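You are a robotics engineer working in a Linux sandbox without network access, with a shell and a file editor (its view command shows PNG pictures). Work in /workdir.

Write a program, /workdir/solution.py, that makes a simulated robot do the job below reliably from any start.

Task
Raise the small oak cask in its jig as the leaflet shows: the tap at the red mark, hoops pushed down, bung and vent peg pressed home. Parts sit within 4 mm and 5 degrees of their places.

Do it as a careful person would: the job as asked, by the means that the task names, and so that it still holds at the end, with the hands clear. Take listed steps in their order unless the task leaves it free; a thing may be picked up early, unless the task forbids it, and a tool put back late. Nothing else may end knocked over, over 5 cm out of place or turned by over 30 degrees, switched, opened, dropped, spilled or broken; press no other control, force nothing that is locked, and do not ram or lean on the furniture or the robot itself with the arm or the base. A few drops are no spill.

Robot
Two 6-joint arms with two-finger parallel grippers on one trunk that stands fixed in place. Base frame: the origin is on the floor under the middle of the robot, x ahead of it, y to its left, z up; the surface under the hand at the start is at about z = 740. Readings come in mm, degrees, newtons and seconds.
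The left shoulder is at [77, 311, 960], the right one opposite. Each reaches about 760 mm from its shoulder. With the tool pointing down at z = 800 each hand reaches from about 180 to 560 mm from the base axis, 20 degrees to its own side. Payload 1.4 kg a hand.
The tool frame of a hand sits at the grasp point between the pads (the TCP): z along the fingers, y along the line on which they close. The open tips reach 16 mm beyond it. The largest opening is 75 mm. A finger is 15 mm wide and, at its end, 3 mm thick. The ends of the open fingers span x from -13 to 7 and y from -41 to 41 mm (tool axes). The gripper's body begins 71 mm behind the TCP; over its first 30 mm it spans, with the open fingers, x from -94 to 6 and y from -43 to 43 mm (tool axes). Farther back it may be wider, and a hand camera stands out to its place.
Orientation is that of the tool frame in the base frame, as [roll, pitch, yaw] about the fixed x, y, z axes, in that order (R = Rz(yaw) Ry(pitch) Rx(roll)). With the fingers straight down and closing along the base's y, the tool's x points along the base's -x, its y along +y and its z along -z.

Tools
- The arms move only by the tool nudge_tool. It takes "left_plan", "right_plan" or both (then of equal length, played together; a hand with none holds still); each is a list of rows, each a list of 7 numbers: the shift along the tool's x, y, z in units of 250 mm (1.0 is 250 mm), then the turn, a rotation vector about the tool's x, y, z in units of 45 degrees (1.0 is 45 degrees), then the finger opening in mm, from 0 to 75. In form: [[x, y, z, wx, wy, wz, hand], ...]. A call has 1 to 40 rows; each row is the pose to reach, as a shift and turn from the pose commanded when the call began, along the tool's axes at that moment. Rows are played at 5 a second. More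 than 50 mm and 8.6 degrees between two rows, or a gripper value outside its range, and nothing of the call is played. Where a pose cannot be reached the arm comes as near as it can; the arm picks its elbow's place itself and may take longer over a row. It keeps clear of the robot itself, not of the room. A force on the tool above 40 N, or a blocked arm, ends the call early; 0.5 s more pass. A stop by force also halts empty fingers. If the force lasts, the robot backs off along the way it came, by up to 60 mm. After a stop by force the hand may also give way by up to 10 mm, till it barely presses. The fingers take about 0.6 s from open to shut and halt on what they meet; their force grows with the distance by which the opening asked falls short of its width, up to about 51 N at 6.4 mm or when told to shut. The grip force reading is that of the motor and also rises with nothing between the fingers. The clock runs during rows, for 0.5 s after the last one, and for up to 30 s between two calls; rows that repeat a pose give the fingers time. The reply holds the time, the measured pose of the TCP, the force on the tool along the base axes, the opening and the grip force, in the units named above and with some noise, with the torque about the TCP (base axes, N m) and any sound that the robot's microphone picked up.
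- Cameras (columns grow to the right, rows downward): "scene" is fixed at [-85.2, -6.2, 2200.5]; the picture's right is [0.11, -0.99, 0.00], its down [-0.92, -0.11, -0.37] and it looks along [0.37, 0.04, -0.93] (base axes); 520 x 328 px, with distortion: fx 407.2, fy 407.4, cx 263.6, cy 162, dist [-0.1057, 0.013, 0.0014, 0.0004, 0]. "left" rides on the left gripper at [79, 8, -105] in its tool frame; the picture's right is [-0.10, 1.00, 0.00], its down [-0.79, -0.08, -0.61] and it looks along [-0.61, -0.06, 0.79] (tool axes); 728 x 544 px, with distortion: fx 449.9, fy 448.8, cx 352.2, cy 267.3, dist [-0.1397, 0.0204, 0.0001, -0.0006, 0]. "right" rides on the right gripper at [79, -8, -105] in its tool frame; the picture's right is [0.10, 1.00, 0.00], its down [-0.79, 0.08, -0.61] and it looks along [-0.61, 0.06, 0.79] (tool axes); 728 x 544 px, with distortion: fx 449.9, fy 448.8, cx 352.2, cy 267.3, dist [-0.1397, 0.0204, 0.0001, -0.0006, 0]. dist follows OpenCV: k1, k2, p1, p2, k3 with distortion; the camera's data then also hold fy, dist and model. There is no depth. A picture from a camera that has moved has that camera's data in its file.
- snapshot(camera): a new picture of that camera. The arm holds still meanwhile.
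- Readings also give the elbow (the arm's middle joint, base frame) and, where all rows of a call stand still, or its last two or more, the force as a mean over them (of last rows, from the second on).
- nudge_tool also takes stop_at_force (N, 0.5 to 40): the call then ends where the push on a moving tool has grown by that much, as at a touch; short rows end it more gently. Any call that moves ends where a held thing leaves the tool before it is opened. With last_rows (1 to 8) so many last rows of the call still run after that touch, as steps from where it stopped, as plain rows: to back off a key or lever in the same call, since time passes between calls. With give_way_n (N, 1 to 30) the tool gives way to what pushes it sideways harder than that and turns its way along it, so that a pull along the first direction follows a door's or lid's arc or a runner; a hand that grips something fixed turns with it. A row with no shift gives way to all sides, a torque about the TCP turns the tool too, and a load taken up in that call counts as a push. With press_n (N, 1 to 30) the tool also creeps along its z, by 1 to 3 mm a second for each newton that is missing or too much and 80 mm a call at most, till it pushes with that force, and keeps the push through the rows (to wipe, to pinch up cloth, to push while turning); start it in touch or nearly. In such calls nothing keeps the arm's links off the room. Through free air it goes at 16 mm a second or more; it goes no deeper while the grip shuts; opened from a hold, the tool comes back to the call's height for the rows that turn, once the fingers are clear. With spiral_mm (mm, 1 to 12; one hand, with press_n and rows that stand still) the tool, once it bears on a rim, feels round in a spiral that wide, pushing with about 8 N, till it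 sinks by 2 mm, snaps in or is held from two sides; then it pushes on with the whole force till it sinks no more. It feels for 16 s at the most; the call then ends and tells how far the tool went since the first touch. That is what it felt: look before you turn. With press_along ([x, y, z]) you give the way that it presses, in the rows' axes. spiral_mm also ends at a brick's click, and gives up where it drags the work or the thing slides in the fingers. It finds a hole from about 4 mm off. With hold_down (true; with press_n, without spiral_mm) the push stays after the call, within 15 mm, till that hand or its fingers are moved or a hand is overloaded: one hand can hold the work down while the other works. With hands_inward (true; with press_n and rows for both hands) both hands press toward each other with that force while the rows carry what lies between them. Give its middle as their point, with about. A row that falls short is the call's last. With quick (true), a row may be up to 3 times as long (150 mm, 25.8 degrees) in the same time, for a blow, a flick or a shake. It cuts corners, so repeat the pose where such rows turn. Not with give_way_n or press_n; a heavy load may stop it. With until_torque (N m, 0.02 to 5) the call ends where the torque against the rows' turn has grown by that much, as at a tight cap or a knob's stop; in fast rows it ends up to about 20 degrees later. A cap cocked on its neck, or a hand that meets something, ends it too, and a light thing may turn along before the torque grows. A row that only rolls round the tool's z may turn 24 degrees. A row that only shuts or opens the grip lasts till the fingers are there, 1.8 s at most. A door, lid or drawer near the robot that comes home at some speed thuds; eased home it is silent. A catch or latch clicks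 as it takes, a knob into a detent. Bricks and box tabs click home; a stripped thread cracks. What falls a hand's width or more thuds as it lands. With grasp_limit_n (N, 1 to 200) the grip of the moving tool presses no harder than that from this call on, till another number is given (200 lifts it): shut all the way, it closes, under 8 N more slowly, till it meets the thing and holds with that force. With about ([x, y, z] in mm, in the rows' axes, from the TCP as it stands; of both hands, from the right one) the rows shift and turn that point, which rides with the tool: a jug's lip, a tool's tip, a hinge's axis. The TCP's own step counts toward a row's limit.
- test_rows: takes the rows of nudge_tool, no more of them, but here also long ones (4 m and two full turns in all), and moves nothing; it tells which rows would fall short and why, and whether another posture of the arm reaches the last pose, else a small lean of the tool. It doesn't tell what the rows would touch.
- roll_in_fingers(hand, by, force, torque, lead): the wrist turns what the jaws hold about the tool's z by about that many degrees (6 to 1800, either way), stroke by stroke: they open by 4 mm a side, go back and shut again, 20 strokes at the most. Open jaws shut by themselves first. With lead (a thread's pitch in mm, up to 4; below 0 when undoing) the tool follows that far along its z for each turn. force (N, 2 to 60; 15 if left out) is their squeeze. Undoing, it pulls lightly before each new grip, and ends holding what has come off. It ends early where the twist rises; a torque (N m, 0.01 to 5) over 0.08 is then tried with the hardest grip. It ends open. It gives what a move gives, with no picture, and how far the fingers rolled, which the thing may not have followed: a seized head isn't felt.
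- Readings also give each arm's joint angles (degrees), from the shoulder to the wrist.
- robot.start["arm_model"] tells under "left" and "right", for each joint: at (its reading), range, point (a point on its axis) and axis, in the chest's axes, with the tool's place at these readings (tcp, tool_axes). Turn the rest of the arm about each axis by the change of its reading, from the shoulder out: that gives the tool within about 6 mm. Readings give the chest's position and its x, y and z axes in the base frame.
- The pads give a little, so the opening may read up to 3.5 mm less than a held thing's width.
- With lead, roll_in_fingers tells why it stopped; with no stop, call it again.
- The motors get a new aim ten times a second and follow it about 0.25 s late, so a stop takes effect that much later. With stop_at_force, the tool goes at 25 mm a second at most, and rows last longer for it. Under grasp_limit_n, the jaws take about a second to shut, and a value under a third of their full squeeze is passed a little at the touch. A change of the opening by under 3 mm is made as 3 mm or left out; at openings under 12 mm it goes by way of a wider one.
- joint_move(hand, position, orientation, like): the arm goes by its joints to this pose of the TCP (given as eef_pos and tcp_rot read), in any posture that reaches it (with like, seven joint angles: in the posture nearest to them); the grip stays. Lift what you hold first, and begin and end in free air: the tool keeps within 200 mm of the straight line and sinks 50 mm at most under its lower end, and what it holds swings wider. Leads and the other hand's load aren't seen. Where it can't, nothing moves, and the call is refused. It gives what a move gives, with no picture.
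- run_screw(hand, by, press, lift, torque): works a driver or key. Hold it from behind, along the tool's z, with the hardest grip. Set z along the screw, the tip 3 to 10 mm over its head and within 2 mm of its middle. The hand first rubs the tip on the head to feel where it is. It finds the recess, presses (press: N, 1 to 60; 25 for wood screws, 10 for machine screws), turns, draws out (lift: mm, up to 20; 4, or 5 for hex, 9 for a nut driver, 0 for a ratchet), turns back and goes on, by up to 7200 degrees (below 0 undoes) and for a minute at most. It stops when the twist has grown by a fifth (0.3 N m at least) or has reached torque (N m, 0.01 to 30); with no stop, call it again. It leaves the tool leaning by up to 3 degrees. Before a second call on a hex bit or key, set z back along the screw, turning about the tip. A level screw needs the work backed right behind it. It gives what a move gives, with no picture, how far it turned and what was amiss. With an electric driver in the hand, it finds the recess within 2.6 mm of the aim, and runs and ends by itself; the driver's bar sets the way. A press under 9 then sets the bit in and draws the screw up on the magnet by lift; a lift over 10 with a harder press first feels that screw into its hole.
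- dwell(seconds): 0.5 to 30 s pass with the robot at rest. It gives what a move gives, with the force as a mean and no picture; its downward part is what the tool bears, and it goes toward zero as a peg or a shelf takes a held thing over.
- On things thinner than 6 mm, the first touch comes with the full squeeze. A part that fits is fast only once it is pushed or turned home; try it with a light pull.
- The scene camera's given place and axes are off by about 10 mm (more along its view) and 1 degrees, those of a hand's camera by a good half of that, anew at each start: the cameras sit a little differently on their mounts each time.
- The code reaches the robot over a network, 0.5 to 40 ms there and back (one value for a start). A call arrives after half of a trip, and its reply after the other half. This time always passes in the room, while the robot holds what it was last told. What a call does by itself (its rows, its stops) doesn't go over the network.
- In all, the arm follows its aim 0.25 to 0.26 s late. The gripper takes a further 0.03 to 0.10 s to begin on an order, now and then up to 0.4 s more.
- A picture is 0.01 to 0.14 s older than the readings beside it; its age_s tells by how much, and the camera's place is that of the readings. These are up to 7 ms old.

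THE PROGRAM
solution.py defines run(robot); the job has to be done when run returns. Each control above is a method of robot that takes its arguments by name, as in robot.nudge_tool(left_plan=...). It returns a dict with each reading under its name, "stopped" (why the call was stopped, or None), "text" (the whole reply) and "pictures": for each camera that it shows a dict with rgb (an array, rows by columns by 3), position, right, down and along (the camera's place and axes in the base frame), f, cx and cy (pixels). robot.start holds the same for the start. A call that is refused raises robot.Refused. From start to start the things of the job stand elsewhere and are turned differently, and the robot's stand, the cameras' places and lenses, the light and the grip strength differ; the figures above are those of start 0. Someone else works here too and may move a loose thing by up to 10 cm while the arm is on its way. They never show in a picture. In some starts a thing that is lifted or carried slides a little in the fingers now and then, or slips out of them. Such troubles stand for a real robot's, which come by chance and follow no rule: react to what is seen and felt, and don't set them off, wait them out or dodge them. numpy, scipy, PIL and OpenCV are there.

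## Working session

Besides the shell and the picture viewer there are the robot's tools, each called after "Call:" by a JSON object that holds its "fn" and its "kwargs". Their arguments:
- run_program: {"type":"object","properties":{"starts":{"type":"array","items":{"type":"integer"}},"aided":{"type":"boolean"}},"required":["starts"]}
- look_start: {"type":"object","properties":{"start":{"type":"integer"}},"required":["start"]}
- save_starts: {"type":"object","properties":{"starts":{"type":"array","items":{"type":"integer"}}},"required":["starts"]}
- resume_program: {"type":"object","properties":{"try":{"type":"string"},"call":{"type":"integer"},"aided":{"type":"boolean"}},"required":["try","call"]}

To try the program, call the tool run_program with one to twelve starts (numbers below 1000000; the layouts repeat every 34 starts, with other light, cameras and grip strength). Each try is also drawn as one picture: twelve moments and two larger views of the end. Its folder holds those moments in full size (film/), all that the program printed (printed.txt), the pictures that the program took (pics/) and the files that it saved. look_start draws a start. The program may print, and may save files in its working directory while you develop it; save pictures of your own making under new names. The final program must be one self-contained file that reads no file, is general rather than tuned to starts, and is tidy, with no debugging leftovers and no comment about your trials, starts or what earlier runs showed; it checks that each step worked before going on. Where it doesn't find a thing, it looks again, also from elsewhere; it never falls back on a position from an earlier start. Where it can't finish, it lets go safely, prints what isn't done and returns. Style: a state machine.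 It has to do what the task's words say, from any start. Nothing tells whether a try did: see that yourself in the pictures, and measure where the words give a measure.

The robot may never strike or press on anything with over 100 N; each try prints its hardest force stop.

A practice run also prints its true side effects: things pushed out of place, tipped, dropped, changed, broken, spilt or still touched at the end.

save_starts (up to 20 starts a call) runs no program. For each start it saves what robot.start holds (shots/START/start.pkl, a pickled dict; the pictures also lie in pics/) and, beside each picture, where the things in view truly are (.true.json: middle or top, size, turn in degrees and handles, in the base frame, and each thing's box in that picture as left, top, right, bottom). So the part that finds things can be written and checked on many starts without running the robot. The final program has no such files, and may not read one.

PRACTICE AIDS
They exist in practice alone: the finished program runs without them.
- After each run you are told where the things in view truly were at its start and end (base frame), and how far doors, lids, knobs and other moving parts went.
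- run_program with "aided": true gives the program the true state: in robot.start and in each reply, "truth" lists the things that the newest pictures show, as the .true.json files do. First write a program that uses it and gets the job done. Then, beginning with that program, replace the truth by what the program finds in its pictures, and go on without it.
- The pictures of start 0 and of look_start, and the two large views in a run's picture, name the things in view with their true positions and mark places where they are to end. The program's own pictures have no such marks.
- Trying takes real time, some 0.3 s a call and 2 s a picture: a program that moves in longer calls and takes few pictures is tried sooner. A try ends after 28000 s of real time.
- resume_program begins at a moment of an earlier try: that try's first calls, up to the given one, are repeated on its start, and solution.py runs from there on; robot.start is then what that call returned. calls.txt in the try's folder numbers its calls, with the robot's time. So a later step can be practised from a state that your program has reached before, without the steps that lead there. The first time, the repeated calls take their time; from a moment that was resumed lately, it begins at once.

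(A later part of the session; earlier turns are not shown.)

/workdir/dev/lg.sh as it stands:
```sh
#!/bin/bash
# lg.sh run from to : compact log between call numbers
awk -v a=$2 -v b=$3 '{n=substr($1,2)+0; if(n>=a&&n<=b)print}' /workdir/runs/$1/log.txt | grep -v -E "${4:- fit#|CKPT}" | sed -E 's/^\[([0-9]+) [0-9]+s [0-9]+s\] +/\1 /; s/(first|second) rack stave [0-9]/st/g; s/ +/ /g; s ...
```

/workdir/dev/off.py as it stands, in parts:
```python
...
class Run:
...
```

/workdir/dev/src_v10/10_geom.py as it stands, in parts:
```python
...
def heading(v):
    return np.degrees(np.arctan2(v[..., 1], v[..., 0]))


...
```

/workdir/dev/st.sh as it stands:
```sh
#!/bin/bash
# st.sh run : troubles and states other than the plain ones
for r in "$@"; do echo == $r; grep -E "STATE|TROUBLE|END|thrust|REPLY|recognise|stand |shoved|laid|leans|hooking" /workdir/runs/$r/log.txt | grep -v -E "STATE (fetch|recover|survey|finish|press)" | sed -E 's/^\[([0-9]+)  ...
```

View /workdir/pics/a.png

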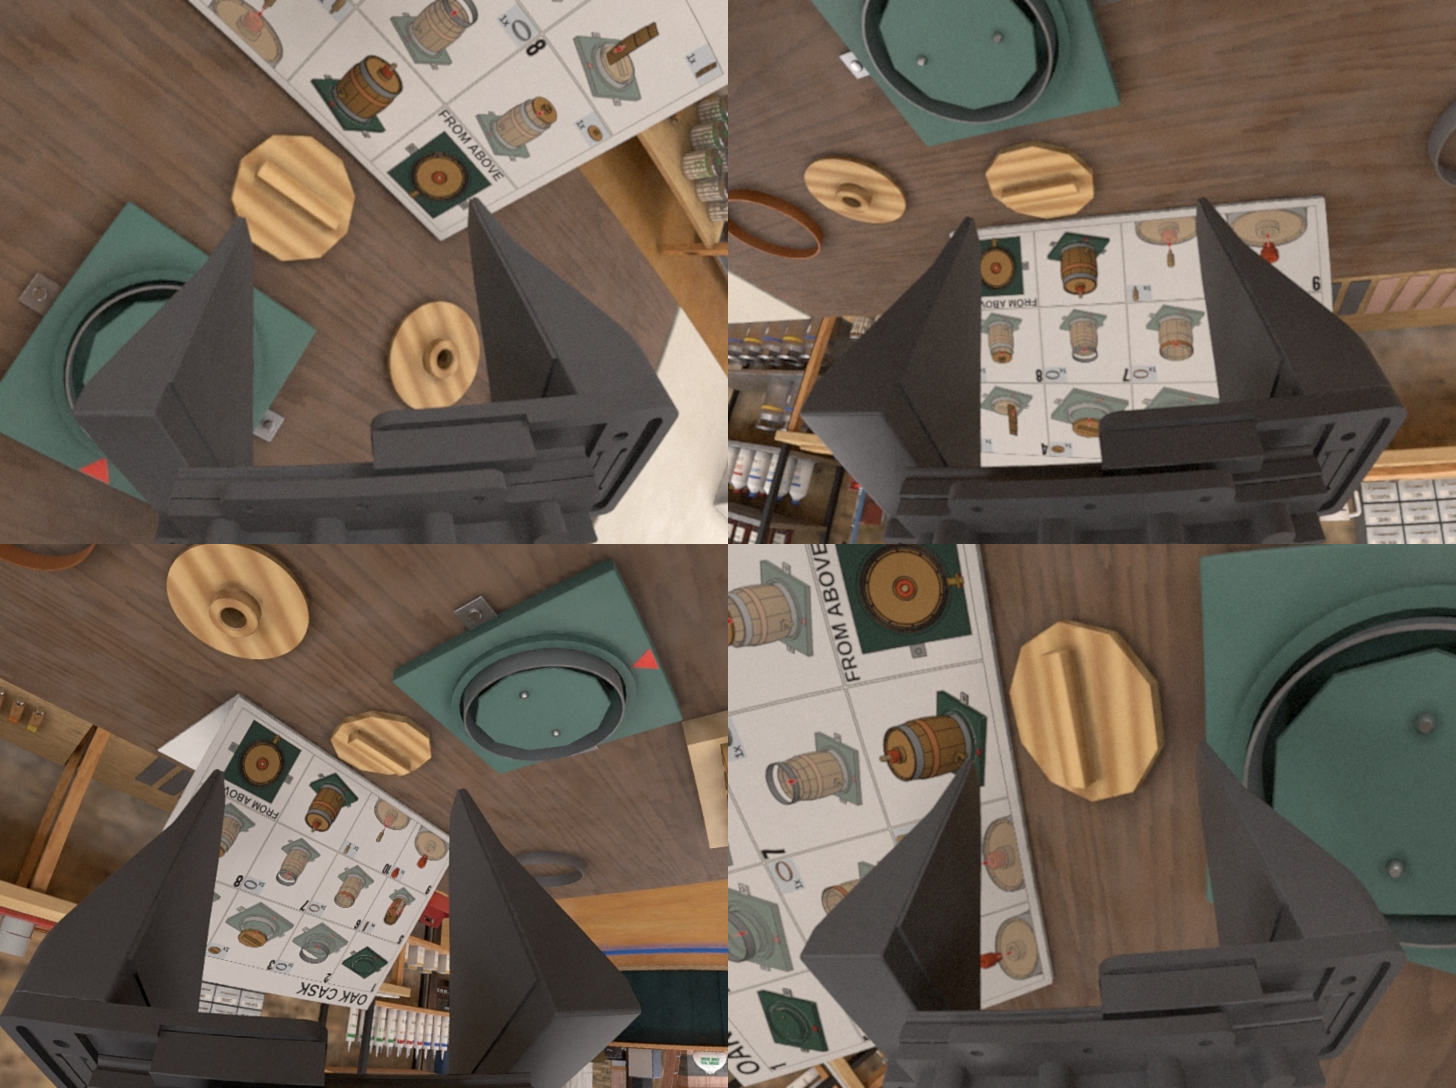

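Call:
{"fn": "run_program", "kwargs": {"starts": [35,36,43,44,45,48,49,50,53,56], "aided": true}}

```text
start 35: the program ran to its end; ended at 1548 s after 767 calls; force stops 0; side effects: none; picture: runs/054_start35/film.png
truly, at the start (base frame, mm): tap stave middle [343.0, -121.0, 821.0], turned -69.0 degrees; oak stave middle [375.0, -165.0, 821.0], turned -69.0 degrees; oak stave middle [394.0, -213.0, 821.0], turned -69.0 degrees; oak stave middle [413.0, -262.0, 821.0], turned -69.0 degrees; oak stave middle [432.0, -310.0, 821.0], turned -69.0 degrees; oak stave middle [453.0, 448.0, 821.0], turned -94.0 degrees; oak stave middle [449.0, 397.0, 821.0], turned -94.0 degrees; oak stave middle [447.0, 345.0, 821.0], turned -94.0 degrees; oak stave middle [441.0, 293.0, 821.0], turned -94.0 degrees; oak stave middle [438.0, 241.0, 821.0], turned -94.0 degrees; iron hoop middle [588.0, 255.0, 750.0], turned -91.0 degrees; iron hoop middle [714.0, 426.0, 750.0], turned -113.0 degrees; copper hoop middle [682.0, -282.0, 748.0], turned -118.0 degrees; cask bottom middle [657.0, 61.0, 751.0], turned -71.0 degrees; cask head middle [658.0, -85.0, 750.0], turned -96.0 degrees; rubber bung middle [487.0, -424.0, 761.0], turned -72.0 degrees
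truly, at the end (base frame, mm): tap stave middle [415.0, 91.0, 830.0], turned -91.0 degrees; oak stave middle [470.0, 31.0, 830.0], turned -18.0 degrees; oak stave middle [439.0, 54.0, 830.0], turned -55.0 degrees; oak stave middle [539.0, 53.0, 830.0], turned 54.0 degrees; oak stave middle [508.0, 31.0, 830.0], turned 18.0 degrees; oak stave middle [509.0, 148.0, 830.0], turned 161.0 degrees; oak stave middle [551.0, 90.0, 830.0], turned 91.0 degrees; oak stave middle [539.0, 126.0, 830.0], turned 126.0 degrees; oak stave middle [440.0, 126.0, 830.0], turned -127.0 degrees; oak stave middle [471.0, 148.0, 830.0], turned -163.0 degrees; iron hoop middle [490.0, 90.0, 765.0], turned -114.0 degrees; iron hoop middle [489.0, 89.0, 895.0], turned 163.0 degrees; copper hoop middle [489.0, 89.0, 855.0], turned -29.0 degrees; cask head middle [488.0, 89.0, 903.0], turned -76.0 degrees; rubber bung middle [489.0, 89.0, 915.0], turned -51.0 degrees; vent peg middle [489.0, 88.0, 935.0], turned -19.0 degrees
END left 0 clock 1547.5

start 36: the program ran to its end; ended at 1878 s after 978 calls; force stops 0; side effects: none; picture: runs/054_start36/film.png
truly, at the start (base frame, mm): tap stave middle [424.0, -76.0, 821.0], turned -87.0 degrees; oak stave middle [441.0, -127.0, 821.0], turned -87.0 degrees; oak stave middle [444.0, -179.0, 821.0], turned -87.0 degrees; oak stave middle [447.0, -231.0, 821.0], turned -87.0 degrees; oak stave middle [450.0, -283.0, 821.0], turned -87.0 degrees; oak stave middle [406.0, 424.0, 821.0], turned -82.0 degrees; oak stave middle [413.0, 372.0, 821.0], turned -82.0 degrees; oak stave middle [421.0, 321.0, 821.0], turned -82.0 degrees; oak stave middle [427.0, 269.0, 821.0], turned -82.0 degrees; oak stave middle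 [434.0, 218.0, 821.0], turned -82.0 degrees; iron hoop middle [606.0, 277.0, 750.0], turned -114.0 degrees; iron hoop middle [588.0, 530.0, 750.0], turned -118.0 degrees; copper hoop middle [606.0, -267.0, 748.0], turned -100.0 degrees; cask bottom middle [705.0, 111.0, 751.0], turned -88.0 degrees; cask head middle [649.0, -74.0, 750.0], turned -83.0 degrees; rubber bung middle [440.0, -395.0, 761.0], turned -113.0 degrees
truly, at the end (base frame, mm): tap stave middle [464.0, 90.0, 830.0], turned -90.0 degrees; oak stave middle [601.0, 90.0, 830.0], turned 91.0 degrees; oak stave middle [560.0, 31.0, 830.0], turned 19.0 degrees; oak stave middle [489.0, 126.0, 830.0], turned -127.0 degrees; oak stave middle [590.0, 54.0, 830.0], turned 55.0 degrees; oak stave middle [589.0, 126.0, 830.0], turned 126.0 degrees; oak stave middle [521.0, 149.0, 830.0], turned -163.0 degrees; oak stave middle [559.0, 148.0, 830.0], turned 161.0 degrees; oak stave middle [490.0, 52.0, 830.0], turned -53.0 degrees; oak stave middle [522.0, 31.0, 830.0], turned -16.0 degrees; iron hoop middle [539.0, 90.0, 765.0], turned -140.0 degrees; iron hoop middle [539.0, 89.0, 895.0], turned -170.0 degrees; copper hoop middle [539.0, 90.0, 855.0], turned -93.0 degrees; cask bottom middle [540.0, 90.0, 780.0], turned -90.0 degrees; cask head middle [538.0, 89.0, 903.0], turned -74.0 degrees; rubber bung middle [538.0, 89.0, 915.0], turned -22.0 degrees
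END left 0 clock 1877.9

start 43: the program ran to its end; ended at 3272 s after 1536 calls; force stops 0; side effects: none; picture: runs/054_start43/film.png
truly, at the start (base frame, mm): tap stave middle [472.0, -117.0, 821.0], turned -102.0 degrees; oak stave middle [475.0, -170.0, 821.0], turned -102.0 degrees; oak stave middle [464.0, -221.0, 821.0], turned -102.0 degrees; oak stave middle [454.0, -272.0, 821.0], turned -102.0 degrees; oak stave middle [443.0, -323.0, 821.0], turned -102.0 degrees; oak stave middle [438.0, 466.0, 821.0], turned -95.0 degrees; oak stave middle [433.0, 414.0, 821.0], turned -95.0 degrees; oak stave middle [430.0, 362.0, 821.0], turned -95.0 degrees; oak stave middle [425.0, 310.0, 821.0], turned -95.0 degrees; oak stave middle [420.0, 259.0, 821.0], turned -95.0 degrees; iron hoop middle [616.0, 297.0, 750.0], turned -118.0 degrees; iron hoop middle [633.0, 496.0, 750.0], turned -56.0 degrees; copper hoop middle [716.0, -269.0, 748.0], turned -99.0 degrees; cask bottom middle [640.0, 76.0, 751.0], turned -71.0 degrees; cask head middle [638.0, -88.0, 750.0], turned -77.0 degrees; rubber bung middle [569.0, -423.0, 761.0], turned -86.0 degrees
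truly, at the end (base frame, mm): tap stave middle [416.0, 90.0, 830.0], turned -90.0 degrees; oak stave middle [508.0, 30.0, 830.0], turned 17.0 degrees; oak stave middle [471.0, 148.0, 830.0], turned -162.0 degrees; oak stave middle [539.0, 51.0, 830.0], turned 52.0 degrees; oak stave middle [509.0, 148.0, 830.0], turned 163.0 degrees; oak stave middle [540.0, 126.0, 830.0], turned 128.0 degrees; oak stave middle [440.0, 54.0, 830.0], turned -54.0 degrees; oak stave middle [552.0, 91.0, 830.0], turned 93.0 degrees; oak stave middle [470.0, 31.0, 830.0], turned -19.0 degrees; iron hoop middle [491.0, 90.0, 765.0], turned -153.0 degrees; iron hoop middle [491.0, 89.0, 896.0], turned -103.0 degrees; cask head middle [492.0, 92.0, 893.0], turned -67.0 degrees; rubber bung middle [496.0, 102.0, 899.0], turned -35.0 degrees; stave holder middle [434.0, 362.0, 753.0], turned -95.0 degrees; stave holder middle [468.0, -222.0, 753.0], turned -101.0 degrees; bung holder middle [590.0, -421.0, 750.0], turned 4.0 degrees
Giving up: the peg cannot be found. Not in place: peg.
END left 1 clock 3271.7

start 44: the program ran to its end; ended at 1508 s after 726 calls; force stops 0; side effects: none; picture: runs/054_start44/film.png
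truly, at the start (base frame, mm): tap stave middle [383.0, -104.0, 821.0], turned -74.0 degrees; oak stave middle [410.0, -151.0, 821.0], turned -74.0 degrees; oak stave middle [424.0, -201.0, 821.0], turned -74.0 degrees; oak stave middle [438.0, -251.0, 821.0], turned -74.0 degrees; oak stave middle [452.0, -301.0, 821.0], turned -74.0 degrees; oak stave middle [389.0, 427.0, 821.0], turned -75.0 degrees; oak stave middle [402.0, 376.0, 821.0], turned -75.0 degrees; oak stave middle [416.0, 326.0, 821.0], turned -75.0 degrees; oak stave middle [428.0, 276.0, 821.0], turned -75.0 degrees; oak stave middle [441.0, 225.0, 821.0], turned -75.0 degrees; iron hoop middle [619.0, 292.0, 750.0], turned -77.0 degrees; iron hoop middle [632.0, 511.0, 750.0], turned -79.0 degrees; copper hoop middle [712.0, -281.0, 748.0], turned -100.0 degrees; cask bottom middle [637.0, 83.0, 751.0], turned -86.0 degrees; cask head middle [583.0, -98.0, 750.0], turned -98.0 degrees; rubber bung middle [393.0, -448.0, 761.0], turned -76.0 degrees
truly, at the end (base frame, mm): tap stave middle [415.0, 90.0, 830.0], turned -90.0 degrees; oak stave middle [470.0, 32.0, 830.0], turned -18.0 degrees; oak stave middle [440.0, 126.0, 830.0], turned -125.0 degrees; oak stave middle [539.0, 54.0, 830.0], turned 54.0 degrees; oak stave middle [508.0, 31.0, 830.0], turned 17.0 degrees; oak stave middle [508.0, 149.0, 830.0], turned 163.0 degrees; oak stave middle [539.0, 127.0, 830.0], turned 127.0 degrees; oak stave middle [470.0, 148.0, 830.0], turned -162.0 degrees; oak stave middle [551.0, 92.0, 830.0], turned 91.0 degrees; oak stave middle [440.0, 54.0, 830.0], turned -54.0 degrees; iron hoop middle [490.0, 90.0, 765.0], turned -101.0 degrees; iron hoop middle [490.0, 90.0, 895.0], turned -128.0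 degrees; copper hoop middle [490.0, 90.0, 855.0], turned -17.0 degrees; cask head middle [490.0, 91.0, 903.0], turned -99.0 degrees; rubber bung middle [490.0, 91.0, 914.0], turned -49.0 degrees; vent peg middle [490.0, 90.0, 934.0], turned -21.0 degrees
END left 0 clock 1508.0

start 45: the program ran to its end; ended at 1538 s after 740 calls; force stops 0; side effects: none; picture: runs/054_start45/film.png
truly, at the start (base frame, mm): tap stave middle [413.0, -113.0, 821.0], turned -89.0 degrees; oak stave middle [427.0, -165.0, 821.0], turned -89.0 degrees; oak stave middle [428.0, -217.0, 821.0], turned -89.0 degrees; oak stave middle [429.0, -269.0, 821.0], turned -89.0 degrees; oak stave middle [430.0, -321.0, 821.0], turned -89.0 degrees; oak stave middle [478.0, 507.0, 821.0], turned -117.0 degrees; oak stave middle [454.0, 460.0, 821.0], turned -117.0 degrees; oak stave middle [432.0, 413.0, 821.0], turned -117.0 degrees; oak stave middle [407.0, 368.0, 821.0], turned -117.0 degrees; oak stave middle [384.0, 321.0, 821.0], turned -117.0 degrees; iron hoop middle [634.0, 236.0, 750.0], turned -93.0 degrees; iron hoop middle [738.0, 435.0, 750.0], turned -64.0 degrees; copper hoop middle [678.0, -292.0, 748.0], turned -75.0 degrees; cask bottom middle [653.0, 78.0, 751.0], turned -94.0 degrees; cask head middle [607.0, -106.0, 750.0], turned -106.0 degrees; rubber bung middle [411.0, -448.0, 761.0], turned -56.0 degrees
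truly, at the end (base frame, mm): tap stave middle [415.0, 89.0, 830.0], turned -89.0 degrees; oak stave middle [472.0, 30.0, 830.0], turned -17.0 degrees; oak stave middle [440.0, 53.0, 830.0], turned -52.0 degrees; oak stave middle [510.0, 32.0, 830.0], turned 20.0 degrees; oak stave middle [540.0, 55.0, 830.0], turned 55.0 degrees; oak stave middle [471.0, 148.0, 830.0], turned -161.0 degrees; oak stave middle [539.0, 126.0, 830.0], turned 127.0 degrees; oak stave middle [508.0, 148.0, 830.0], turned 161.0 degrees; oak stave middle [440.0, 126.0, 830.0], turned -127.0 degrees; oak stave middle [551.0, 91.0, 830.0], turned 91.0 degrees; iron hoop middle [490.0, 90.0, 765.0], turned -110.0 degrees; iron hoop middle [489.0, 89.0, 895.0], turned -90.0 degrees; copper hoop middle [489.0, 89.0, 855.0], turned 16.0 degrees; cask head middle [488.0, 89.0, 903.0], turned -103.0 degrees; rubber bung middle [488.0, 89.0, 915.0], turned -33.0 degrees; vent peg middle [488.0, 88.0, 935.0], turned 0.0 degrees
END left 0 clock 1537.7

start 48: the program ran to its end; ended at 2219 s after 966 calls; force stops 0; side effects: none; picture: runs/054_start48/film.png
truly, at the start (base frame, mm): tap stave middle [350.0, -60.0, 821.0], turned -76.0 degrees; oak stave middle [376.0, -107.0, 821.0], turned -76.0 degrees; oak stave middle [389.0, -157.0, 821.0], turned -76.0 degrees; oak stave middle [402.0, -208.0, 821.0], turned -76.0 degrees; oak stave middle [415.0, -258.0, 821.0], turned -76.0 degrees; oak stave middle [399.0, 483.0, 821.0], turned -67.0 degrees; oak stave middle [419.0, 435.0, 821.0], turned -67.0 degrees; oak stave middle [441.0, 387.0, 821.0], turned -67.0 degrees; oak stave middle [460.0, 339.0, 821.0], turned -67.0 degrees; oak stave middle [480.0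, 291.0, 821.0], turned -67.0 degrees; iron hoop middle [635.0, 286.0, 750.0], turned -78.0 degrees; iron hoop middle [690.0, 451.0, 750.0], turned -89.0 degrees; copper hoop middle [575.0, -271.0, 748.0], turned -80.0 degrees; cask bottom middle [646.0, 72.0, 751.0], turned -91.0 degrees; cask head middle [592.0, -75.0, 750.0], turned -64.0 degrees; rubber bung middle [355.0, -424.0, 761.0], turned -90.0 degrees
truly, at the end (base frame, mm): tap stave middle [415.0, 89.0, 830.0], turned -89.0 degrees; oak stave middle [510.0, 32.0, 830.0], turned 18.0 degrees; oak stave middle [471.0, 32.0, 830.0], turned -17.0 degrees; oak stave middle [440.0, 126.0, 830.0], turned -126.0 degrees; oak stave middle [540.0, 55.0, 830.0], turned 54.0 degrees; oak stave middle [509.0, 149.0, 830.0], turned 162.0 degrees; oak stave middle [540.0, 127.0, 830.0], turned 126.0 degrees; oak stave middle [471.0, 149.0, 830.0], turned -162.0 degrees; oak stave middle [551.0, 91.0, 830.0], turned 90.0 degrees; oak stave middle [440.0, 54.0, 830.0], turned -53.0 degrees; iron hoop middle [490.0, 90.0, 765.0], turned -122.0 degrees; iron hoop middle [490.0, 91.0, 895.0], turned -126.0 degrees; copper hoop middle [490.0, 91.0, 855.0], turned -59.0 degrees; cask bottom middle [490.0, 90.0, 780.0], turned -90.0 degrees; cask head middle [489.0, 92.0, 903.0], turned -54.0 degrees; rubber bung middle [489.0, 92.0, 915.0], turned -78.0 degrees
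END left 0 clock 2219.2

start 49: the program ran to its end; ended at 2018 s after 972 calls; force stops 0; side effects: none; picture: runs/054_start49/film.png
truly, at the start (base frame, mm): tap stave middle [395.0, -62.0, 821.0], turned -87.0 degrees; oak stave middle [412.0, -113.0, 821.0], turned -87.0 degrees; oak stave middle [414.0, -165.0, 821.0], turned -87.0 degrees; oak stave middle [417.0, -217.0, 821.0], turned -87.0 degrees; oak stave middle [420.0, -269.0, 821.0], turned -87.0 degrees; oak stave middle [406.0, 432.0, 821.0], turned -84.0 degrees; oak stave middle [411.0, 381.0, 821.0], turned -84.0 degrees; oak stave middle [418.0, 329.0, 821.0], turned -84.0 degrees; oak stave middle [422.0, 277.0, 821.0], turned -84.0 degrees; oak stave middle [427.0, 225.0, 821.0], turned -84.0 degrees; iron hoop middle [674.0, 265.0, 750.0], turned -102.0 degrees; iron hoop middle [666.0, 477.0, 750.0], turned -124.0 degrees; copper hoop middle [738.0, -290.0, 748.0], turned -123.0 degrees; cask bottom middle [687.0, 94.0, 751.0], turned -76.0 degrees; cask head middle [615.0, -78.0, 750.0], turned -61.0 degrees; rubber bung middle [444.0, -367.0, 761.0], turned -100.0 degrees
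truly, at the end (base frame, mm): tap stave middle [465.0, 88.0, 830.0], turned -89.0 degrees; oak stave middle [590.0, 55.0, 830.0], turned 55.0 degrees; oak stave middle [601.0, 91.0, 830.0], turned 91.0 degrees; oak stave middle [559.0, 31.0, 830.0], turned 18.0 degrees; oak stave middle [490.0, 125.0, 830.0], turned -126.0 degrees; oak stave middle [589.0, 127.0, 830.0], turned 128.0 degrees; oak stave middle [558.0, 149.0, 830.0], turned 162.0 degrees; oak stave middle [520.0, 148.0, 830.0], turned -161.0 degrees; oak stave middle [490.0, 52.0, 830.0], turned -53.0 degrees; oak stave middle [522.0, 31.0, 830.0], turned -17.0 degrees; iron hoop middle [540.0, 90.0, 765.0], turned -120.0 degrees; iron hoop middle [539.0, 89.0, 895.0], turned -163.0 degrees; copper hoop middle [540.0, 90.0, 855.0], turned -116.0 degrees; cask head middle [539.0, 90.0, 903.0], turned -63.0 degrees; rubber bung middle [539.0, 90.0, 914.0], turned -89.0 degrees; vent peg middle [539.0, 89.0, 935.0], turned -52.0 degrees
END left 0 clock 2018.2

start 50: the program ran to its end; ended at 1791 s after 844 calls; force stops 0; side effects: none; picture: runs/054_start50/film.png
truly, at the start (base frame, mm): tap stave middle [396.0, -45.0, 821.0], turned -89.0 degrees; oak stave middle [411.0, -97.0, 821.0], turned -89.0 degrees; oak stave middle [411.0, -149.0, 821.0], turned -89.0 degrees; oak stave middle [412.0, -201.0, 821.0], turned -89.0 degrees; oak stave middle [413.0, -253.0, 821.0], turned -89.0 degrees; oak stave middle [373.0, 427.0, 821.0], turned -59.0 degrees; oak stave middle [400.0, 382.0, 821.0], turned -59.0 degrees; oak stave middle [428.0, 338.0, 821.0], turned -59.0 degrees; oak stave middle [454.0, 293.0, 821.0], turned -59.0 degrees; oak stave middle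 [481.0, 249.0, 821.0], turned -59.0 degrees; iron hoop middle [629.0, 244.0, 750.0], turned -108.0 degrees; iron hoop middle [739.0, 440.0, 750.0], turned -71.0 degrees; copper hoop middle [656.0, -313.0, 748.0], turned -108.0 degrees; cask bottom middle [649.0, 58.0, 751.0], turned -89.0 degrees; cask head middle [642.0, -104.0, 750.0], turned -93.0 degrees; rubber bung middle [351.0, -360.0, 761.0], turned -125.0 degrees
truly, at the end (base frame, mm): tap stave middle [415.0, 90.0, 830.0], turned -89.0 degrees; oak stave middle [508.0, 32.0, 830.0], turned 17.0 degrees; oak stave middle [552.0, 89.0, 830.0], turned 88.0 degrees; oak stave middle [440.0, 126.0, 830.0], turned -124.0 degrees; oak stave middle [539.0, 53.0, 830.0], turned 53.0 degrees; oak stave middle [540.0, 126.0, 830.0], turned 126.0 degrees; oak stave middle [509.0, 148.0, 830.0], turned 162.0 degrees; oak stave middle [471.0, 149.0, 830.0], turned -161.0 degrees; oak stave middle [471.0, 32.0, 830.0], turned -19.0 degrees; oak stave middle [441.0, 54.0, 830.0], turned -54.0 degrees; iron hoop middle [490.0, 90.0, 765.0], turned -143.0 degrees; iron hoop middle [491.0, 91.0, 895.0], turned -102.0 degrees; copper hoop middle [491.0, 91.0, 855.0], turned -67.0 degrees; cask head middle [492.0, 92.0, 904.0], turned -63.0 degrees; rubber bung middle [490.0, 90.0, 915.0], turned -138.0 degrees; vent peg middle [487.0, 87.0, 935.0], turned -114.0 degrees
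END left 0 clock 1790.7

start 53: the program ran to its end; ended at 1990 s after 937 calls; force stops 0; side effects: none; picture: runs/054_start53/film.png
truly, at the start (base frame, mm): tap stave middle [358.0, -92.0, 821.0], turned -83.0 degrees; oak stave middle [378.0, -142.0, 821.0], turned -83.0 degrees; oak stave middle [384.0, -194.0, 821.0], turned -83.0 degrees; oak stave middle [390.0, -245.0, 821.0], turned -83.0 degrees; oak stave middle [396.0, -297.0, 821.0], turned -83.0 degrees; oak stave middle [492.0, 502.0, 821.0], turned -106.0 degrees; oak stave middle [478.0, 452.0, 821.0], turned -106.0 degrees; oak stave middle [466.0, 401.0, 821.0], turned -106.0 degrees; oak stave middle [450.0, 352.0, 821.0], turned -106.0 degrees; oak stave middle [437.0, 302.0, 821.0], turned -106.0 degrees; iron hoop middle [656.0, 314.0, 750.0], turned -91.0 degrees; iron hoop middle [620.0, 465.0, 750.0], turned -89.0 degrees; copper hoop middle [707.0, -283.0, 748.0], turned -99.0 degrees; cask bottom middle [656.0, 133.0, 751.0], turned -96.0 degrees; cask head middle [624.0, -84.0, 750.0], turned -113.0 degrees; rubber bung middle [550.0, -435.0, 761.0], turned -92.0 degrees
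truly, at the end (base frame, mm): tap stave middle [414.0, 88.0, 830.0], turned -89.0 degrees; oak stave middle [471.0, 31.0, 830.0], turned -17.0 degrees; oak stave middle [509.0, 31.0, 830.0], turned 18.0 degrees; oak stave middle [439.0, 125.0, 830.0], turned -126.0 degrees; oak stave middle [540.0, 54.0, 830.0], turned 55.0 degrees; oak stave middle [508.0, 148.0, 830.0], turned 163.0 degrees; oak stave middle [551.0, 91.0, 830.0], turned 91.0 degrees; oak stave middle [470.0, 148.0, 830.0], turned -162.0 degrees; oak stave middle [539.0, 127.0, 830.0], turned 127.0 degrees; oak stave middle [440.0, 52.0, 830.0], turned -53.0 degrees; iron hoop middle [490.0, 90.0, 765.0], turned -120.0 degrees; iron hoop middle [489.0, 89.0, 895.0], turned -127.0 degrees; copper hoop middle [489.0, 89.0, 855.0], turned -59.0 degrees; cask bottom middle [490.0, 90.0, 780.0], turned -90.0 degrees; cask head middle [488.0, 89.0, 903.0], turned -97.0 degrees; rubber bung middle [488.0, 89.0, 914.0], turned -54.0 degrees
END left 0 clock 1989.9

start 56: the program ran to its end; ended at 1088 s after 497 calls; force stops 0; side effects: none; picture: runs/054_start56/film.png
truly, at the start (base frame, mm): tap stave middle [403.0, -57.0, 821.0], turned -116.0 degrees; oak stave middle [393.0, -110.0, 821.0], turned -116.0 degrees; oak stave middle [370.0, -157.0, 821.0], turned -116.0 degrees; oak stave middle [347.0, -204.0, 821.0], turned -116.0 degrees; oak stave middle [325.0, -250.0, 821.0], turned -116.0 degrees; oak stave middle [378.0, 513.0, 821.0], turned -65.0 degrees; oak stave middle [400.0, 466.0, 821.0], turned -65.0 degrees; oak stave middle [424.0, 419.0, 821.0], turned -65.0 degrees; oak stave middle [445.0, 372.0, 821.0], turned -65.0 degrees; oak stave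 middle [467.0, 325.0, 821.0], turned -65.0 degrees; iron hoop middle [634.0, 287.0, 750.0], turned -89.0 degrees; iron hoop middle [691.0, 461.0, 750.0], turned -64.0 degrees; copper hoop middle [693.0, -283.0, 748.0], turned -99.0 degrees; cask bottom middle [640.0, 120.0, 751.0], turned -99.0 degrees; cask head middle [592.0, -83.0, 750.0], turned -78.0 degrees; rubber bung middle [451.0, -420.0, 761.0], turned -93.0 degrees
truly, at the end (base frame, mm): tap stave middle [403.0, -57.0, 821.0], turned -116.0 degrees; oak stave middle [393.0, -110.0, 821.0], turned -116.0 degrees; oak stave middle [370.0, -157.0, 821.0], turned -116.0 degrees; oak stave middle [347.0, -204.0, 821.0], turned -116.0 degrees; oak stave middle [325.0, -250.0, 821.0], turned -116.0 degrees; oak stave middle [378.0, 513.0, 821.0], turned -65.0 degrees; oak stave middle [400.0, 466.0, 821.0], turned -65.0 degrees; oak stave middle [424.0, 419.0, 821.0], turned -65.0 degrees; oak stave middle [445.0, 372.0, 821.0], turned -65.0 degrees; oak stave middle [467.0, 325.0, 821.0], turned -65.0 degrees; iron hoop middle [634.0, 287.0, 750.0], turned -89.0 degrees; iron hoop middle [691.0, 461.0, 750.0], turned -64.0 degrees; copper hoop middle [693.0, -283.0, 748.0], turned -99.0 degrees; cask bottom middle [640.0, 120.0, 751.0], turned -99.0 degrees; cask head middle [592.0, -83.0, 750.0], turned -78.0 degrees; rubber bung middle [451.0, -420.0, 761.0], turned -93.0 degrees
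Giving up: not found: tap stave. Not in place: all parts.
END left all clock 1087.7
```

```bash
cd /workdir; for r in 35 36 44 45 48 49 50 53; do dev/st.sh 054_start$r | grep -E "==|TROUBLE|laid|REPLY|stand |thrust -(31|40)" | grep -v "None \['heard: snap" | cut -c1-160; done
```

```text
== 054_start35
128 TROUBLE fetch 1 Trouble('the st is not where it was')
143 stand first rack [377.2 -214.9] -69.06
590 REPLY nudge_tool stopped in row 6 (left hand): the held thing left the tool; the commanded pose is now the measured one []
590 TROUBLE place 1 Trouble('the second iron hoop has slipped out of the fingers')
== 054_start36
304 TROUBLE place 1 Trouble('the st has not gone into the groove')
537 TROUBLE place 1 Trouble('the st has not gone into the groove')
== 054_start44
== 054_start45
690 REPLY nudge_tool stopped in row 8 (right hand): the arm was blocked; the commanded pose is now the measured one []
690 thrust -31.00 (([4.5, 5.3, 166.9]), ([-1.7, -1.7]), 49.9) False [0.4 -0.4 0.2]
691 REPLY nudge_tool stopped in row 9 (right hand): the arm was blocked; the commanded pose is now the measured one ['heard: snap']
691 thrust -40.00 (([1.3, 3.3, 163.2]), ([-1. , -1.3]), 50.4) True [-0.1 -0.2 0.1]
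== 054_start48
444 REPLY nudge_tool stopped in row 10 (left hand): the held thing left the tool; the commanded pose is now the measured one []
444 TROUBLE place 1 Trouble('the st has slipped out of the fingers')
459 stand first rack [389.2 -160.4] -86.44
519 laid down [330. 30. 762.6] ('oak stave', ([14., 13., -15.]), -26.0, 91)
531 REPLY nudge_tool stopped in row 4 (left hand): the held thing left the tool; the commanded pose is now the measured one []
531 TROUBLE hand_over 1 Trouble('the st has slipped out of the fingers')
547 stand first rack [388.2 -163.6] -86.24
563 REPLY nudge_tool stopped in row 4 (left hand): the held thing left the tool; the commanded pose is now the measured one []
563 TROUBLE hand_over 2 Trouble('the st has slipped out of the fingers')
578 stand first rack [388.3 -161.4] -86.58
595 REPLY nudge_tool stopped in row 4 (left hand): the held thing left the tool; the commanded pose is now the measured one []
595 TROUBLE hand_over 3 Trouble('the st has slipped out of the fingers')
610 stand first rack [387.3 -166.] -86.47
626 REPLY nudge_tool stopped in row 4 (left hand): the held thing left the tool; the commanded pose is now the measured one []
626 TROUBLE hand_over 4 Trouble('the st has slipped out of the fingers')
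641 stand first rack [392.2 -161.1] -86.51
917 REPLY nudge_tool stopped in row 8 (right hand): the arm was blocked; the commanded pose is now the measured one ['heard: snap']
917 thrust -31.00 (([1.9, 4.9, 163.5]), ([-0.5, -1.2]), 9.9) True [-1.8 -1.4 0.8]
== 054_start49
678 TROUBLE place 1 Trouble('the right arm cannot follow a straight way')
774 TROUBLE search 2 Trouble('the copper hoop cannot be found')
799 TROUBLE fetch 3 Trouble('the copper hoop is not where it was')
== 054_start50
202 TROUBLE fetch 1 Trouble('the st is not where it was')
216 stand first rack [401.3 -155.2] -89.74
693 REPLY nudge_tool stopped in row 5 (right hand): the held thing left the tool; the commanded pose is now the measured one []
693 TROUBLE place 1 Trouble('the head has slipped out of the fingers')
836 REPLY nudge_tool stopped in row 10 (right hand): the arm was blocked; the commanded pose is now the measured one []
836 thrust -31.00 (([2.6, 2.8, 178.3]), ([-0.9, -0.5]), -29.9) False [-2.4 -2.6 1.4]
837 REPLY nudge_tool stopped in row 9 (right hand): the arm was blocked; the commanded pose is now the measured one ['heard: snap']
837 thrust -40.00 (([-1. , 0.2, 173.1]), ([-0.2, 0.7]), -29.8) True [-2. -1.9 1.8]
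== 054_start53
260 TROUBLE place 1 Trouble('the left arm cannot follow a straight way')
525 stand second rack [454.7 395.3] -106.23
549 laid down [480. -150. 749.9] ('oak stave', ([14., 12., -2.]), 19.0, 91)
```

```bash
cd /workdir; dev/st.sh 054_start43 | grep -v -E "STATE (search|inspect|arrange)|leans" | cut -c1-190 | head -60
```

```text
== 054_start43
425 TROUBLE place 1 Trouble('the st has not gone into the groove')
502 TROUBLE place 2 Trouble('the st has not gone into the groove')
580 TROUBLE place 3 Trouble('the st has not gone into the groove')
588 laid down [330. 360. 762.1] ('oak stave', ([6., -10., -14.]), 19.0, 91)
601 stand first rack [467.3 -208.4] -100.61
601 recognise True 3 48 [327.2 361.5 748.9] tilt 90.33 z [0.3 -0.9 -0.] x [0. 0. -1.] ('oak stave', ([9., -12., -1.]), 19.0, 91)
607 recognise True 5 16 [328.4 361.4 748.9] tilt 90.31 z [0.3 -0.9 -0.] x [0. 0. -1.] ('oak stave', ([8., -11., -1.]), 19.0, 91)
673 STATE hand_over
832 hooking slot 9.2 [-17. 9. 0.] [4. -1. 0.]
956 thrust -15.00 (([-2.3, -1.5, 167.2]), ([0.5, 0.3]), 39.9) False [-0.2 -0.9 -0.1]
958 thrust -15.00 (([-1.4, -1.4, 166.2]), ([0.3, 0.2]), 39.8) False [-1.4 -1.2 1.]
959 thrust -24.00 (([-1.5, -0.9, 165.]), ([0.2, 0.1]), 39.9) False [-1.5 -1.1 2.2]
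960 REPLY nudge_tool stopped in row 9 (right hand): the arm was blocked; the commanded pose is now the measured one []
960 thrust -31.00 (([-0. , 1.6, 163.7]), ([-0.4, -0.3]), 39.9) False [-3.7 -3.6 4.4]
961 REPLY nudge_tool stopped in row 9 (right hand): the arm was blocked; the commanded pose is now the measured one ['heard: snap']
961 thrust -40.00 (([2.5, 3.7, 161.2]), ([-0.9, -0.5]), 39.9) True [-2. -2.6 1.3]
979 REPLY nudge_tool stopped in row 18 (right hand): the held thing left the tool; the commanded pose is now the measured one ['heard: thud']
979 TROUBLE place 1 Trouble('the peg has slipped out of the fingers')
994 stand tray [597.7 -419.4] 4.44
994 recognise True 3 18 [537.6 -79.4 746.6] tilt 89.43 z [0.4 0.9 0.] x [-0. -0. 1.] None
1000 recognise True 5 6 [538.1 -77.6 747.3] tilt 90.24 z [0.4 0.9 -0.] x [0. 0. 1.] None
1017 laid down [330. -90. 746.8] None
1052 thrust -15.00 (([-0.7, -2.7, 180.6]), ([0.8, 0.7]), -110.3) False [-0.2 -0.9 -0.7]
1067 TROUBLE press 2 Trouble('the peg has left its hole under the push')
1095 thrust -15.00 (([9.9, -4.1, 211.6]), ([-4.2, 2.1]), -109.9) False [-4.8 2.1 10.9]
1117 thrust -15.00 (([12.8, -6.2, 212.4]), ([-4.9, 1.9]), -110.0) False [-2.4 1.4 9.7]
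1139 thrust -15.00 (([16.1, -7.3, 212.5]), ([-5.3, 2.5]), -109.8) False [-2.5 0.5 7.6]
1161 thrust -15.00 (([19.4, -8.3, 214.1]), ([-6.5, 3.]), -109.7) False [0.5 -0.1 6.4]
1168 TROUBLE place 3 Trouble('the peg has not found its hole')
1174 laid down [330. 360. 757.4] None
1187 stand tray [597.7 -419.4] 4.44
1187 recognise True 3 18 [267.6 362.5 746.5] tilt 90.24 z [0.1 1. -0.] x [0. 0. 1.] None
1193 recognise True 5 6 [268.1 365.1 746.] tilt 90.71 z [0.1 1. -0.] x [0. 0. 1.] None
1235 thrust -15.00 (([-10.8, 20.5, 157.2]), ([4.7, -5.]), -167.9) False [-1.9 2.2 -2.4]
1243 TROUBLE fetch 4 Trouble('the peg is not where it was')
1256 stand tray [600.9 -428.8] 5.60
1256 recognise False 3 18 [624.7 -426.5 766.4] tilt 0.01 z [-0. -0. 1.] x [1. 0.1 0.] None
1278 stand tray [597.8 -418.6] 4.62
1278 recognise False 9 18 [621.8 -416.7 766.4] tilt 0.02 z [-0. 0. 1.] x [1. 0.1 0.] None
1336 stand tray [601.3 -409.4] 4.75
1336 recognise False 27 18 [625.2 -407.4 766.5] tilt 0.04 z [-0. 0. 1.] x [1. 0.1 0.] None
1336 TROUBLE search 5 Trouble('the peg cannot be found')
1349 stand tray [601.8 -420.7] 5.76
1349 recognise False 3 18 [625.7 -418.3 766.3] tilt 0.01 z [-0. 0. 1.] x [1. 0.1 0.] None
1371 stand tray [598.5 -415.4] 4.40
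1371 recognise False 9 18 [622.4 -413.5 766.3] tilt 0.02 z [-0. 0. 1.] x [1. 0.1 0.] None
1429 stand tray [601.4 -410.6] 4.62
1429 recognise True 27 18 [618.7 -414. 772.4] tilt 13.83 z [-0.1 -0.2 1.] x [1. 0.1 0.1] None
1435 recognise False 29 6 [618.7 -414. 772.4] tilt 13.83 z [-0.1 -0.2 1.] x [1. 0.1 0.1] None
1435 TROUBLE search 6 Trouble('the peg cannot be found')
1448 stand tray [600. -428.3] 5.13
1448 recognise False 3 18 [623.9 -426.1 766.4] tilt 0.01 z [-0. 0. 1.] x [1. 0.1 0.] None
1470 stand tray [598.6 -418.7] 4.48
1470 recognise False 9 18 [622.5 -416.8 766.3] tilt 0.02 z [-0. 0. 1.] x [1. 0.1 0.] None
1528 stand tray [601. -410.2] 4.62
1528 recognise True 27 18 [617.3 -414.4 773.1] tilt 18.80 z [-0.3 -0.1 0.9] x [0.9 0.1 0.3] None
1534 recognise False 29 6 [617.3 -414.4 773.1] tilt 18.80 z [-0.3 -0.1 0.9] x [0.9 0.1 0.3] None
1534 TROUBLE search 7 Trouble('the peg cannot be found')
1534 STATE give_up
```

```bash
cd /workdir; dev/lg.sh 054_start43 1000 1100 'CKPT|steer' 230 | grep -v -E "fit#[0-9]+ (align)" | cut -c1-210
```

```text
1000 recognise True 5 6 [538.1 -77.6 747.3] tilt 90.24 z [0.4 0.9 -0.] x [0. 0. 1.] None
1001 DONE peg None None 0110011110
1001 STATE arrange
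1001 STATE fetch peg right pinch lean 115 from None slot None
1004 fit#483 locate ['1004_right'] peg 0.78/0.49/33 [0.9 -0.5 2.9 0.1 -0.3 0.]
1004 fit#484 locate ['1004_right'] peg 0.78/0.42/33 [0.2 -0.5 3.7 0.4 -0.5 0.1]
1004 locate peg 0.78/0.49/33
1007 fit#485 locate ['1007_right'] peg 0.75/0.49/32 [0.7 -0.6 0.7 0. -0.1 0.]
1007 fit#486 locate ['1007_right'] peg 0.75/0.49/32 [-0.1 -0.7 1.8 0.1 -0.1 0.]
1007 locate peg 0.75/0.49/32
1008 reached peg right lean 115 skew 0 err [0.2 -0.7 -0.3]
1009 shut 12.20
1011 picked peg right w 12.20 q [21.6 57.5 49.5 54.6 -17.3 -37.3]
1017 laid down [330. -90. 746.8] None
1018 DONE peg None None 0110011110
1018 STATE fetch peg right pinch lean 90 from None slot None
1021 fit#487 locate ['1021_right'] peg 0.90/0.50/47 [-2. -0.1 -6. 0.8 0.2 0.]
1021 locate peg 0.90/0.50/47
1024 fit#488 locate ['1024_right'] peg 0.90/0.46/49 [0.1 0.3 1.3 0.1 0. -0.]
1024 locate peg 0.90/0.46/49
1025 reached peg right lean 90 skew 0 err [0.2 0.8 1.2]
1026 shut 12.50
1028 picked peg right w 12.50 q [35.7 37.1 87.3 56.6 -1.6 2.8]
1030 watch from [-219.4 67.9 123.]
1034 fit#491 locate ['1032_left', '1034_right'] second iron hoop 0.93/0.48/75 copper hoop 0.88/0.23/50 head 0.77/0.43/29 bung 0.92/0.82/40 peg 0.93/0.74/59 [3.3 -0.5 -3.3 0. 1. 0.3] [0.2 0.2 -0.1 -0.2 0.1 0.1] 
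1034 locate peg 0.93/0.74/59 [3.5 -7.3 220.] [1.1 0.6] -110.30
1039 fit#494 locate ['1037_left', '1039_right'] second iron hoop 0.94/0.44/89 copper hoop 0.88/0.22/50 head 0.69/0.41/29 bung 0.91/0.81/40 peg 0.90/0.66/65 [-0. 0.2 -0.2 -0. -0.4 -0.1] [-0.1 0. 0.1 0. -0. 0.] [
1039 locate peg 0.90/0.66/65 [-0.4 -1. 201.9] [-1.3 -1.] -110.20
1046 fit#497 locate ['1044_left', '1046_right'] second iron hoop 0.94/0.42/95 copper hoop 0.89/0.13/49 head 0.76/0.45/29 bung 0.85/0.68/24 peg 0.93/0.78/54 [-0.8 -0.1 2.2 0. -1.7 0.] [-0.1 -0.2 0. 0.2 -0. -0.] 
1046 locate peg 0.93/0.78/54 [2.9 0.7 192.4] [-0.5 -1.5] -110.20
1049 bear [-0. -0. -0.8] -> [0.6 0.5 185.8] [-0. 0.1] -110.20 w 12.50
1051 bear [-0. -0. -4.] -> [-0.6 -1.7 182.4] [0.6 0.6] -110.20 w 12.50
1052 thrust -15.00 (array([-0.7, -2.7, 180.6]), array([0.8, 0.7]), -110.3) False [-0.2 -0.9 -0.7]
1057 DONE peg None None 0000000000
1057 STATE press
1061 fit#498 locate ['1061_left'] peg 0.77/0.28/39 [-1.1 1.3 1.3 -0.1 0.5 0.]
1061 fit#499 locate ['1061_left'] peg 0.80/0.72/39 [-1. -3.9 6.2 0.1 5.4 -0.1]
1061 locate peg 0.80/0.72/39 [-2.8 2.3 186.9] [-1.2 -4.3] -110.40
1064 fit#500 locate ['1064_left'] peg 0.77/0.64/43 [-0.1 0.2 -0.4 0. -0. -0.]
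1064 fit#501 locate ['1064_left'] peg 0.79/0.64/42 [0. 0.7 -0.8 -0.2 -0.2 0.]
1064 locate peg 0.77/0.64/43 [-2.6 2.4 186.5] [-1.2 -4.3] -110.40
1065 reached peg left lean 30 skew 0 err [1.3 -0.4 0.1]
1066 shut 12.20
1067 shut 12.20
1067 TROUBLE press 2 Trouble('the peg has left its hole under the push')
1067 STATE recover
1070 watch from [-126.6 -225.3 125.5]
1074 fit#504 locate ['1072_right', '1074_left'] second iron hoop 0.65/0.31/109 copper hoop 0.90/0.00/41 head 0.14/0.25/65 bung 0.00/0.36/58 peg 0.63/0.34/56 [-1.5 -0.8 -1.3 -0.5 3.9 0.3] [-0.2 0.6 -0.3 -0.2 -0.
1074 fit#505 locate ['1072_right', '1074_left'] second iron hoop 0.66/0.31/111 copper hoop 0.90/0.00/41 head 0.13/0.25/65 bung 0.00/0.40/58 peg 0.79/0.29/68 [-28.5 -2.4 -1. -0. 11.7 -0.] [-0.2 0.2 0.1 -0.2 -0.1
1074 locate peg 0.79/0.29/68 [11.9 -10.1 229.3] [10.9 -6.3] -110.10
1080 fit#508 locate ['1078_right', '1080_left'] second iron hoop 0.79/0.56/115 copper hoop 0.90/0.00/41 head 0.23/0.52/60 bung 0.90/0.69/68 peg 0.68/0.24/63 [-2. 1.9 -1.9 0. 1.5 -0.2] [0.1 0.4 -0.4 -0. -0. -0.]
1080 fit#509 locate ['1078_right', '1080_left'] second iron hoop 0.78/0.57/115 copper hoop 0.91/0.00/41 head 0.23/0.53/60 bung 0.90/0.68/68 peg 0.69/0.39/79 [-8.8 -0.2 -7.5 -0.1 8.4 0.1] [-0. 0.3 -0.3 0.1 -0.2 
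1080 locate peg 0.68/0.24/63 [5.7 -2.5 211.7] [-1.1 1.5] -110.20
1087 fit#512 locate ['1085_right', '1087_left'] second iron hoop 0.85/0.59/114 copper hoop 0.83/0.00/41 head 0.30/0.56/59 bung 0.80/0.49/71 peg 0.58/0.53/78 [1.2 0.2 0. 0.1 -1.5 -0.1] [0.2 -0.3 -0.1 0.3 0.1 0.]
1087 fit#513 locate ['1085_right', '1087_left'] second iron hoop 0.85/0.59/112 copper hoop 0.82/0.00/41 head 0.30/0.55/59 bung 0.81/0.54/71 peg 0.69/0.44/72 [-0.7 0.4 -7. -0. 3.1 -0.] [-0.3 -0.3 0.5 -0. -0.2 0.
1087 locate peg 0.69/0.44/72 [3.6 -2.5 214.5] [-0.2 -0.7] -110.20
1091 bear [-0. -0. -0.8] -> [9.2 -4.3 213.4] [-4.3 1.9] -110.00 w 12.20
1094 bear [-0. -0. -4.] -> [10.5 -5.1 211.7] [-4.5 2.3] -110.00 w 12.20
1095 thrust -15.00 (array([9.9, -4.1, 211.6]), array([-4.2, 2.1]), -109.9) False [-4.8 2.1 10.9]
1098 work_in 26.21
```

```bash
cd /workdir; cat runs/054_start56/log.txt | cut -c1-200 | head -20; cd dev; cat > t65.py <<'E'
from off import *
r=Run('054_start56'); ks=[k for k,f in enumerate(r.fits) if f['by']=='refine' and 'rack' in f['B'][f['bodies'][0]][0]]
for k in ks[:12]:
    f=r.fits[k]; print(k,f['call'],f['B'][f['bodies'][0]][0],f['B'][f['bodies'][0]][3][:3,3],round(float(heading(f['B'][f['bodies'][0]][3][:,0]))),[round(x['share'],2) for x in f['res']],[v[0]['id'] for v in f['views']])
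E
python t65.py
```

```text
[0 0s 0s] STATE survey
[105 238s 28s] TROUBLE survey 1 Trouble('not found: second rack, tap stave, copper hoop, head')
[105 238s 28s] STATE recover
[105 238s 28s] STATE survey
[190 448s 49s] TROUBLE survey 2 Trouble('not found: tap stave')
[190 448s 49s] STATE recover
[190 448s 49s] STATE survey
[251 575s 51s] TROUBLE survey 3 Trouble('not found: tap stave')
[251 575s 51s] STATE recover
[251 575s 51s] STATE survey
[312 703s 54s] TROUBLE survey 4 Trouble('not found: tap stave')
[312 703s 54s] STATE recover
[312 703s 54s] STATE survey
[373 830s 56s] TROUBLE survey 5 Trouble('not found: tap stave')
[373 830s 56s] STATE recover
[373 830s 56s] STATE survey
[434 958s 59s] TROUBLE survey 6 Trouble('not found: tap stave')
[434 958s 59s] STATE recover
[434 958s 59s] STATE survey
[495 1085s 61s] TROUBLE survey 7 Trouble('not found: tap stave')
32 60 first rack [436.4  417.93 740.05] -65 [np.float64(0.73), np.float64(0.95), np.float64(0.93), np.float64(0.87), np.float64(0.9), np.float64(0.94)] ['005_left', '000_left', '046_right']
33 60 first rack [439.44 418.19 739.71] 115 [np.float64(0.56), np.float64(0.36), np.float64(0.46), np.float64(0.6), np.float64(0.46), np.float64(0.56)] ['005_left', '000_left', '046_right']
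34 60 second rack [ 373.17 -150.91  739.91] -120 [np.float64(0.46), np.float64(0.84), np.float64(0.49), np.float64(0.15), np.float64(0.0), np.float64(0.84)] ['014_left', '023_left', '000_right']
35 60 second rack [ 387.94 -171.48  739.78] 64 [np.float64(0.62), np.float64(0.02), np.float64(0.0), np.float64(0.77), np.float64(0.7), np.float64(0.58)] ['014_left', '023_left', '000_right']
36 60 second rack [ 371.04 -150.88  739.94] -121 [np.float64(0.42), np.float64(0.81), np.float64(0.42), np.float64(0.04), np.float64(0.0), np.float64(0.86)] ['023_left', '014_left', '000_right']
37 60 second rack [ 375.   -160.57  739.8 ] 54 [np.float64(0.2), np.float64(0.53), np.float64(0.0), np.float64(0.3), np.float64(0.35), np.float64(0.52)] ['000_right', '023_left', '014_left']
38 60 second rack [ 372.58 -147.74  739.89] -120 [np.float64(0.44), np.float64(0.8), np.float64(0.45), np.float64(0.09), np.float64(0.0), np.float64(0.84)] ['014_left', '023_left', '000_right']
39 60 second rack [ 375.8  -157.99  739.89] 55 [np.float64(0.21), np.float64(0.52), np.float64(0.0), np.float64(0.22), np.float64(0.38), np.float64(0.51)] ['014_left', '000_right', '023_left']
40 60 second rack [ 343.1  -189.77  739.91] -129 [np.float64(0.14), np.float64(0.69), np.float64(0.28), np.float64(0.0), np.float64(0.29), np.float64(0.0)] ['023_left', '014_left', '000_right']
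41 60 second rack [ 343.15 -195.92  740.04] 50 [np.float64(0.13), np.float64(0.0), np.float64(0.02), np.float64(0.0), np.float64(0.2), np.float64(0.44)] ['000_right', '023_left', '014_left']
42 60 second rack [ 342.5  -191.55  739.94] -130 [np.float64(0.14), np.float64(0.66), np.float64(0.27), np.float64(0.0), np.float64(0.47), np.float64(0.01)] ['000_right', '014_left', '023_left']
43 60 second rack [ 347.21 -211.93  740.03] 49 [np.float64(0.17), np.float64(0.2), np.float64(0.0), np.float64(0.0), np.float64(0.43), np.float64(0.34)] ['000_right', '023_left', '014_left']
```

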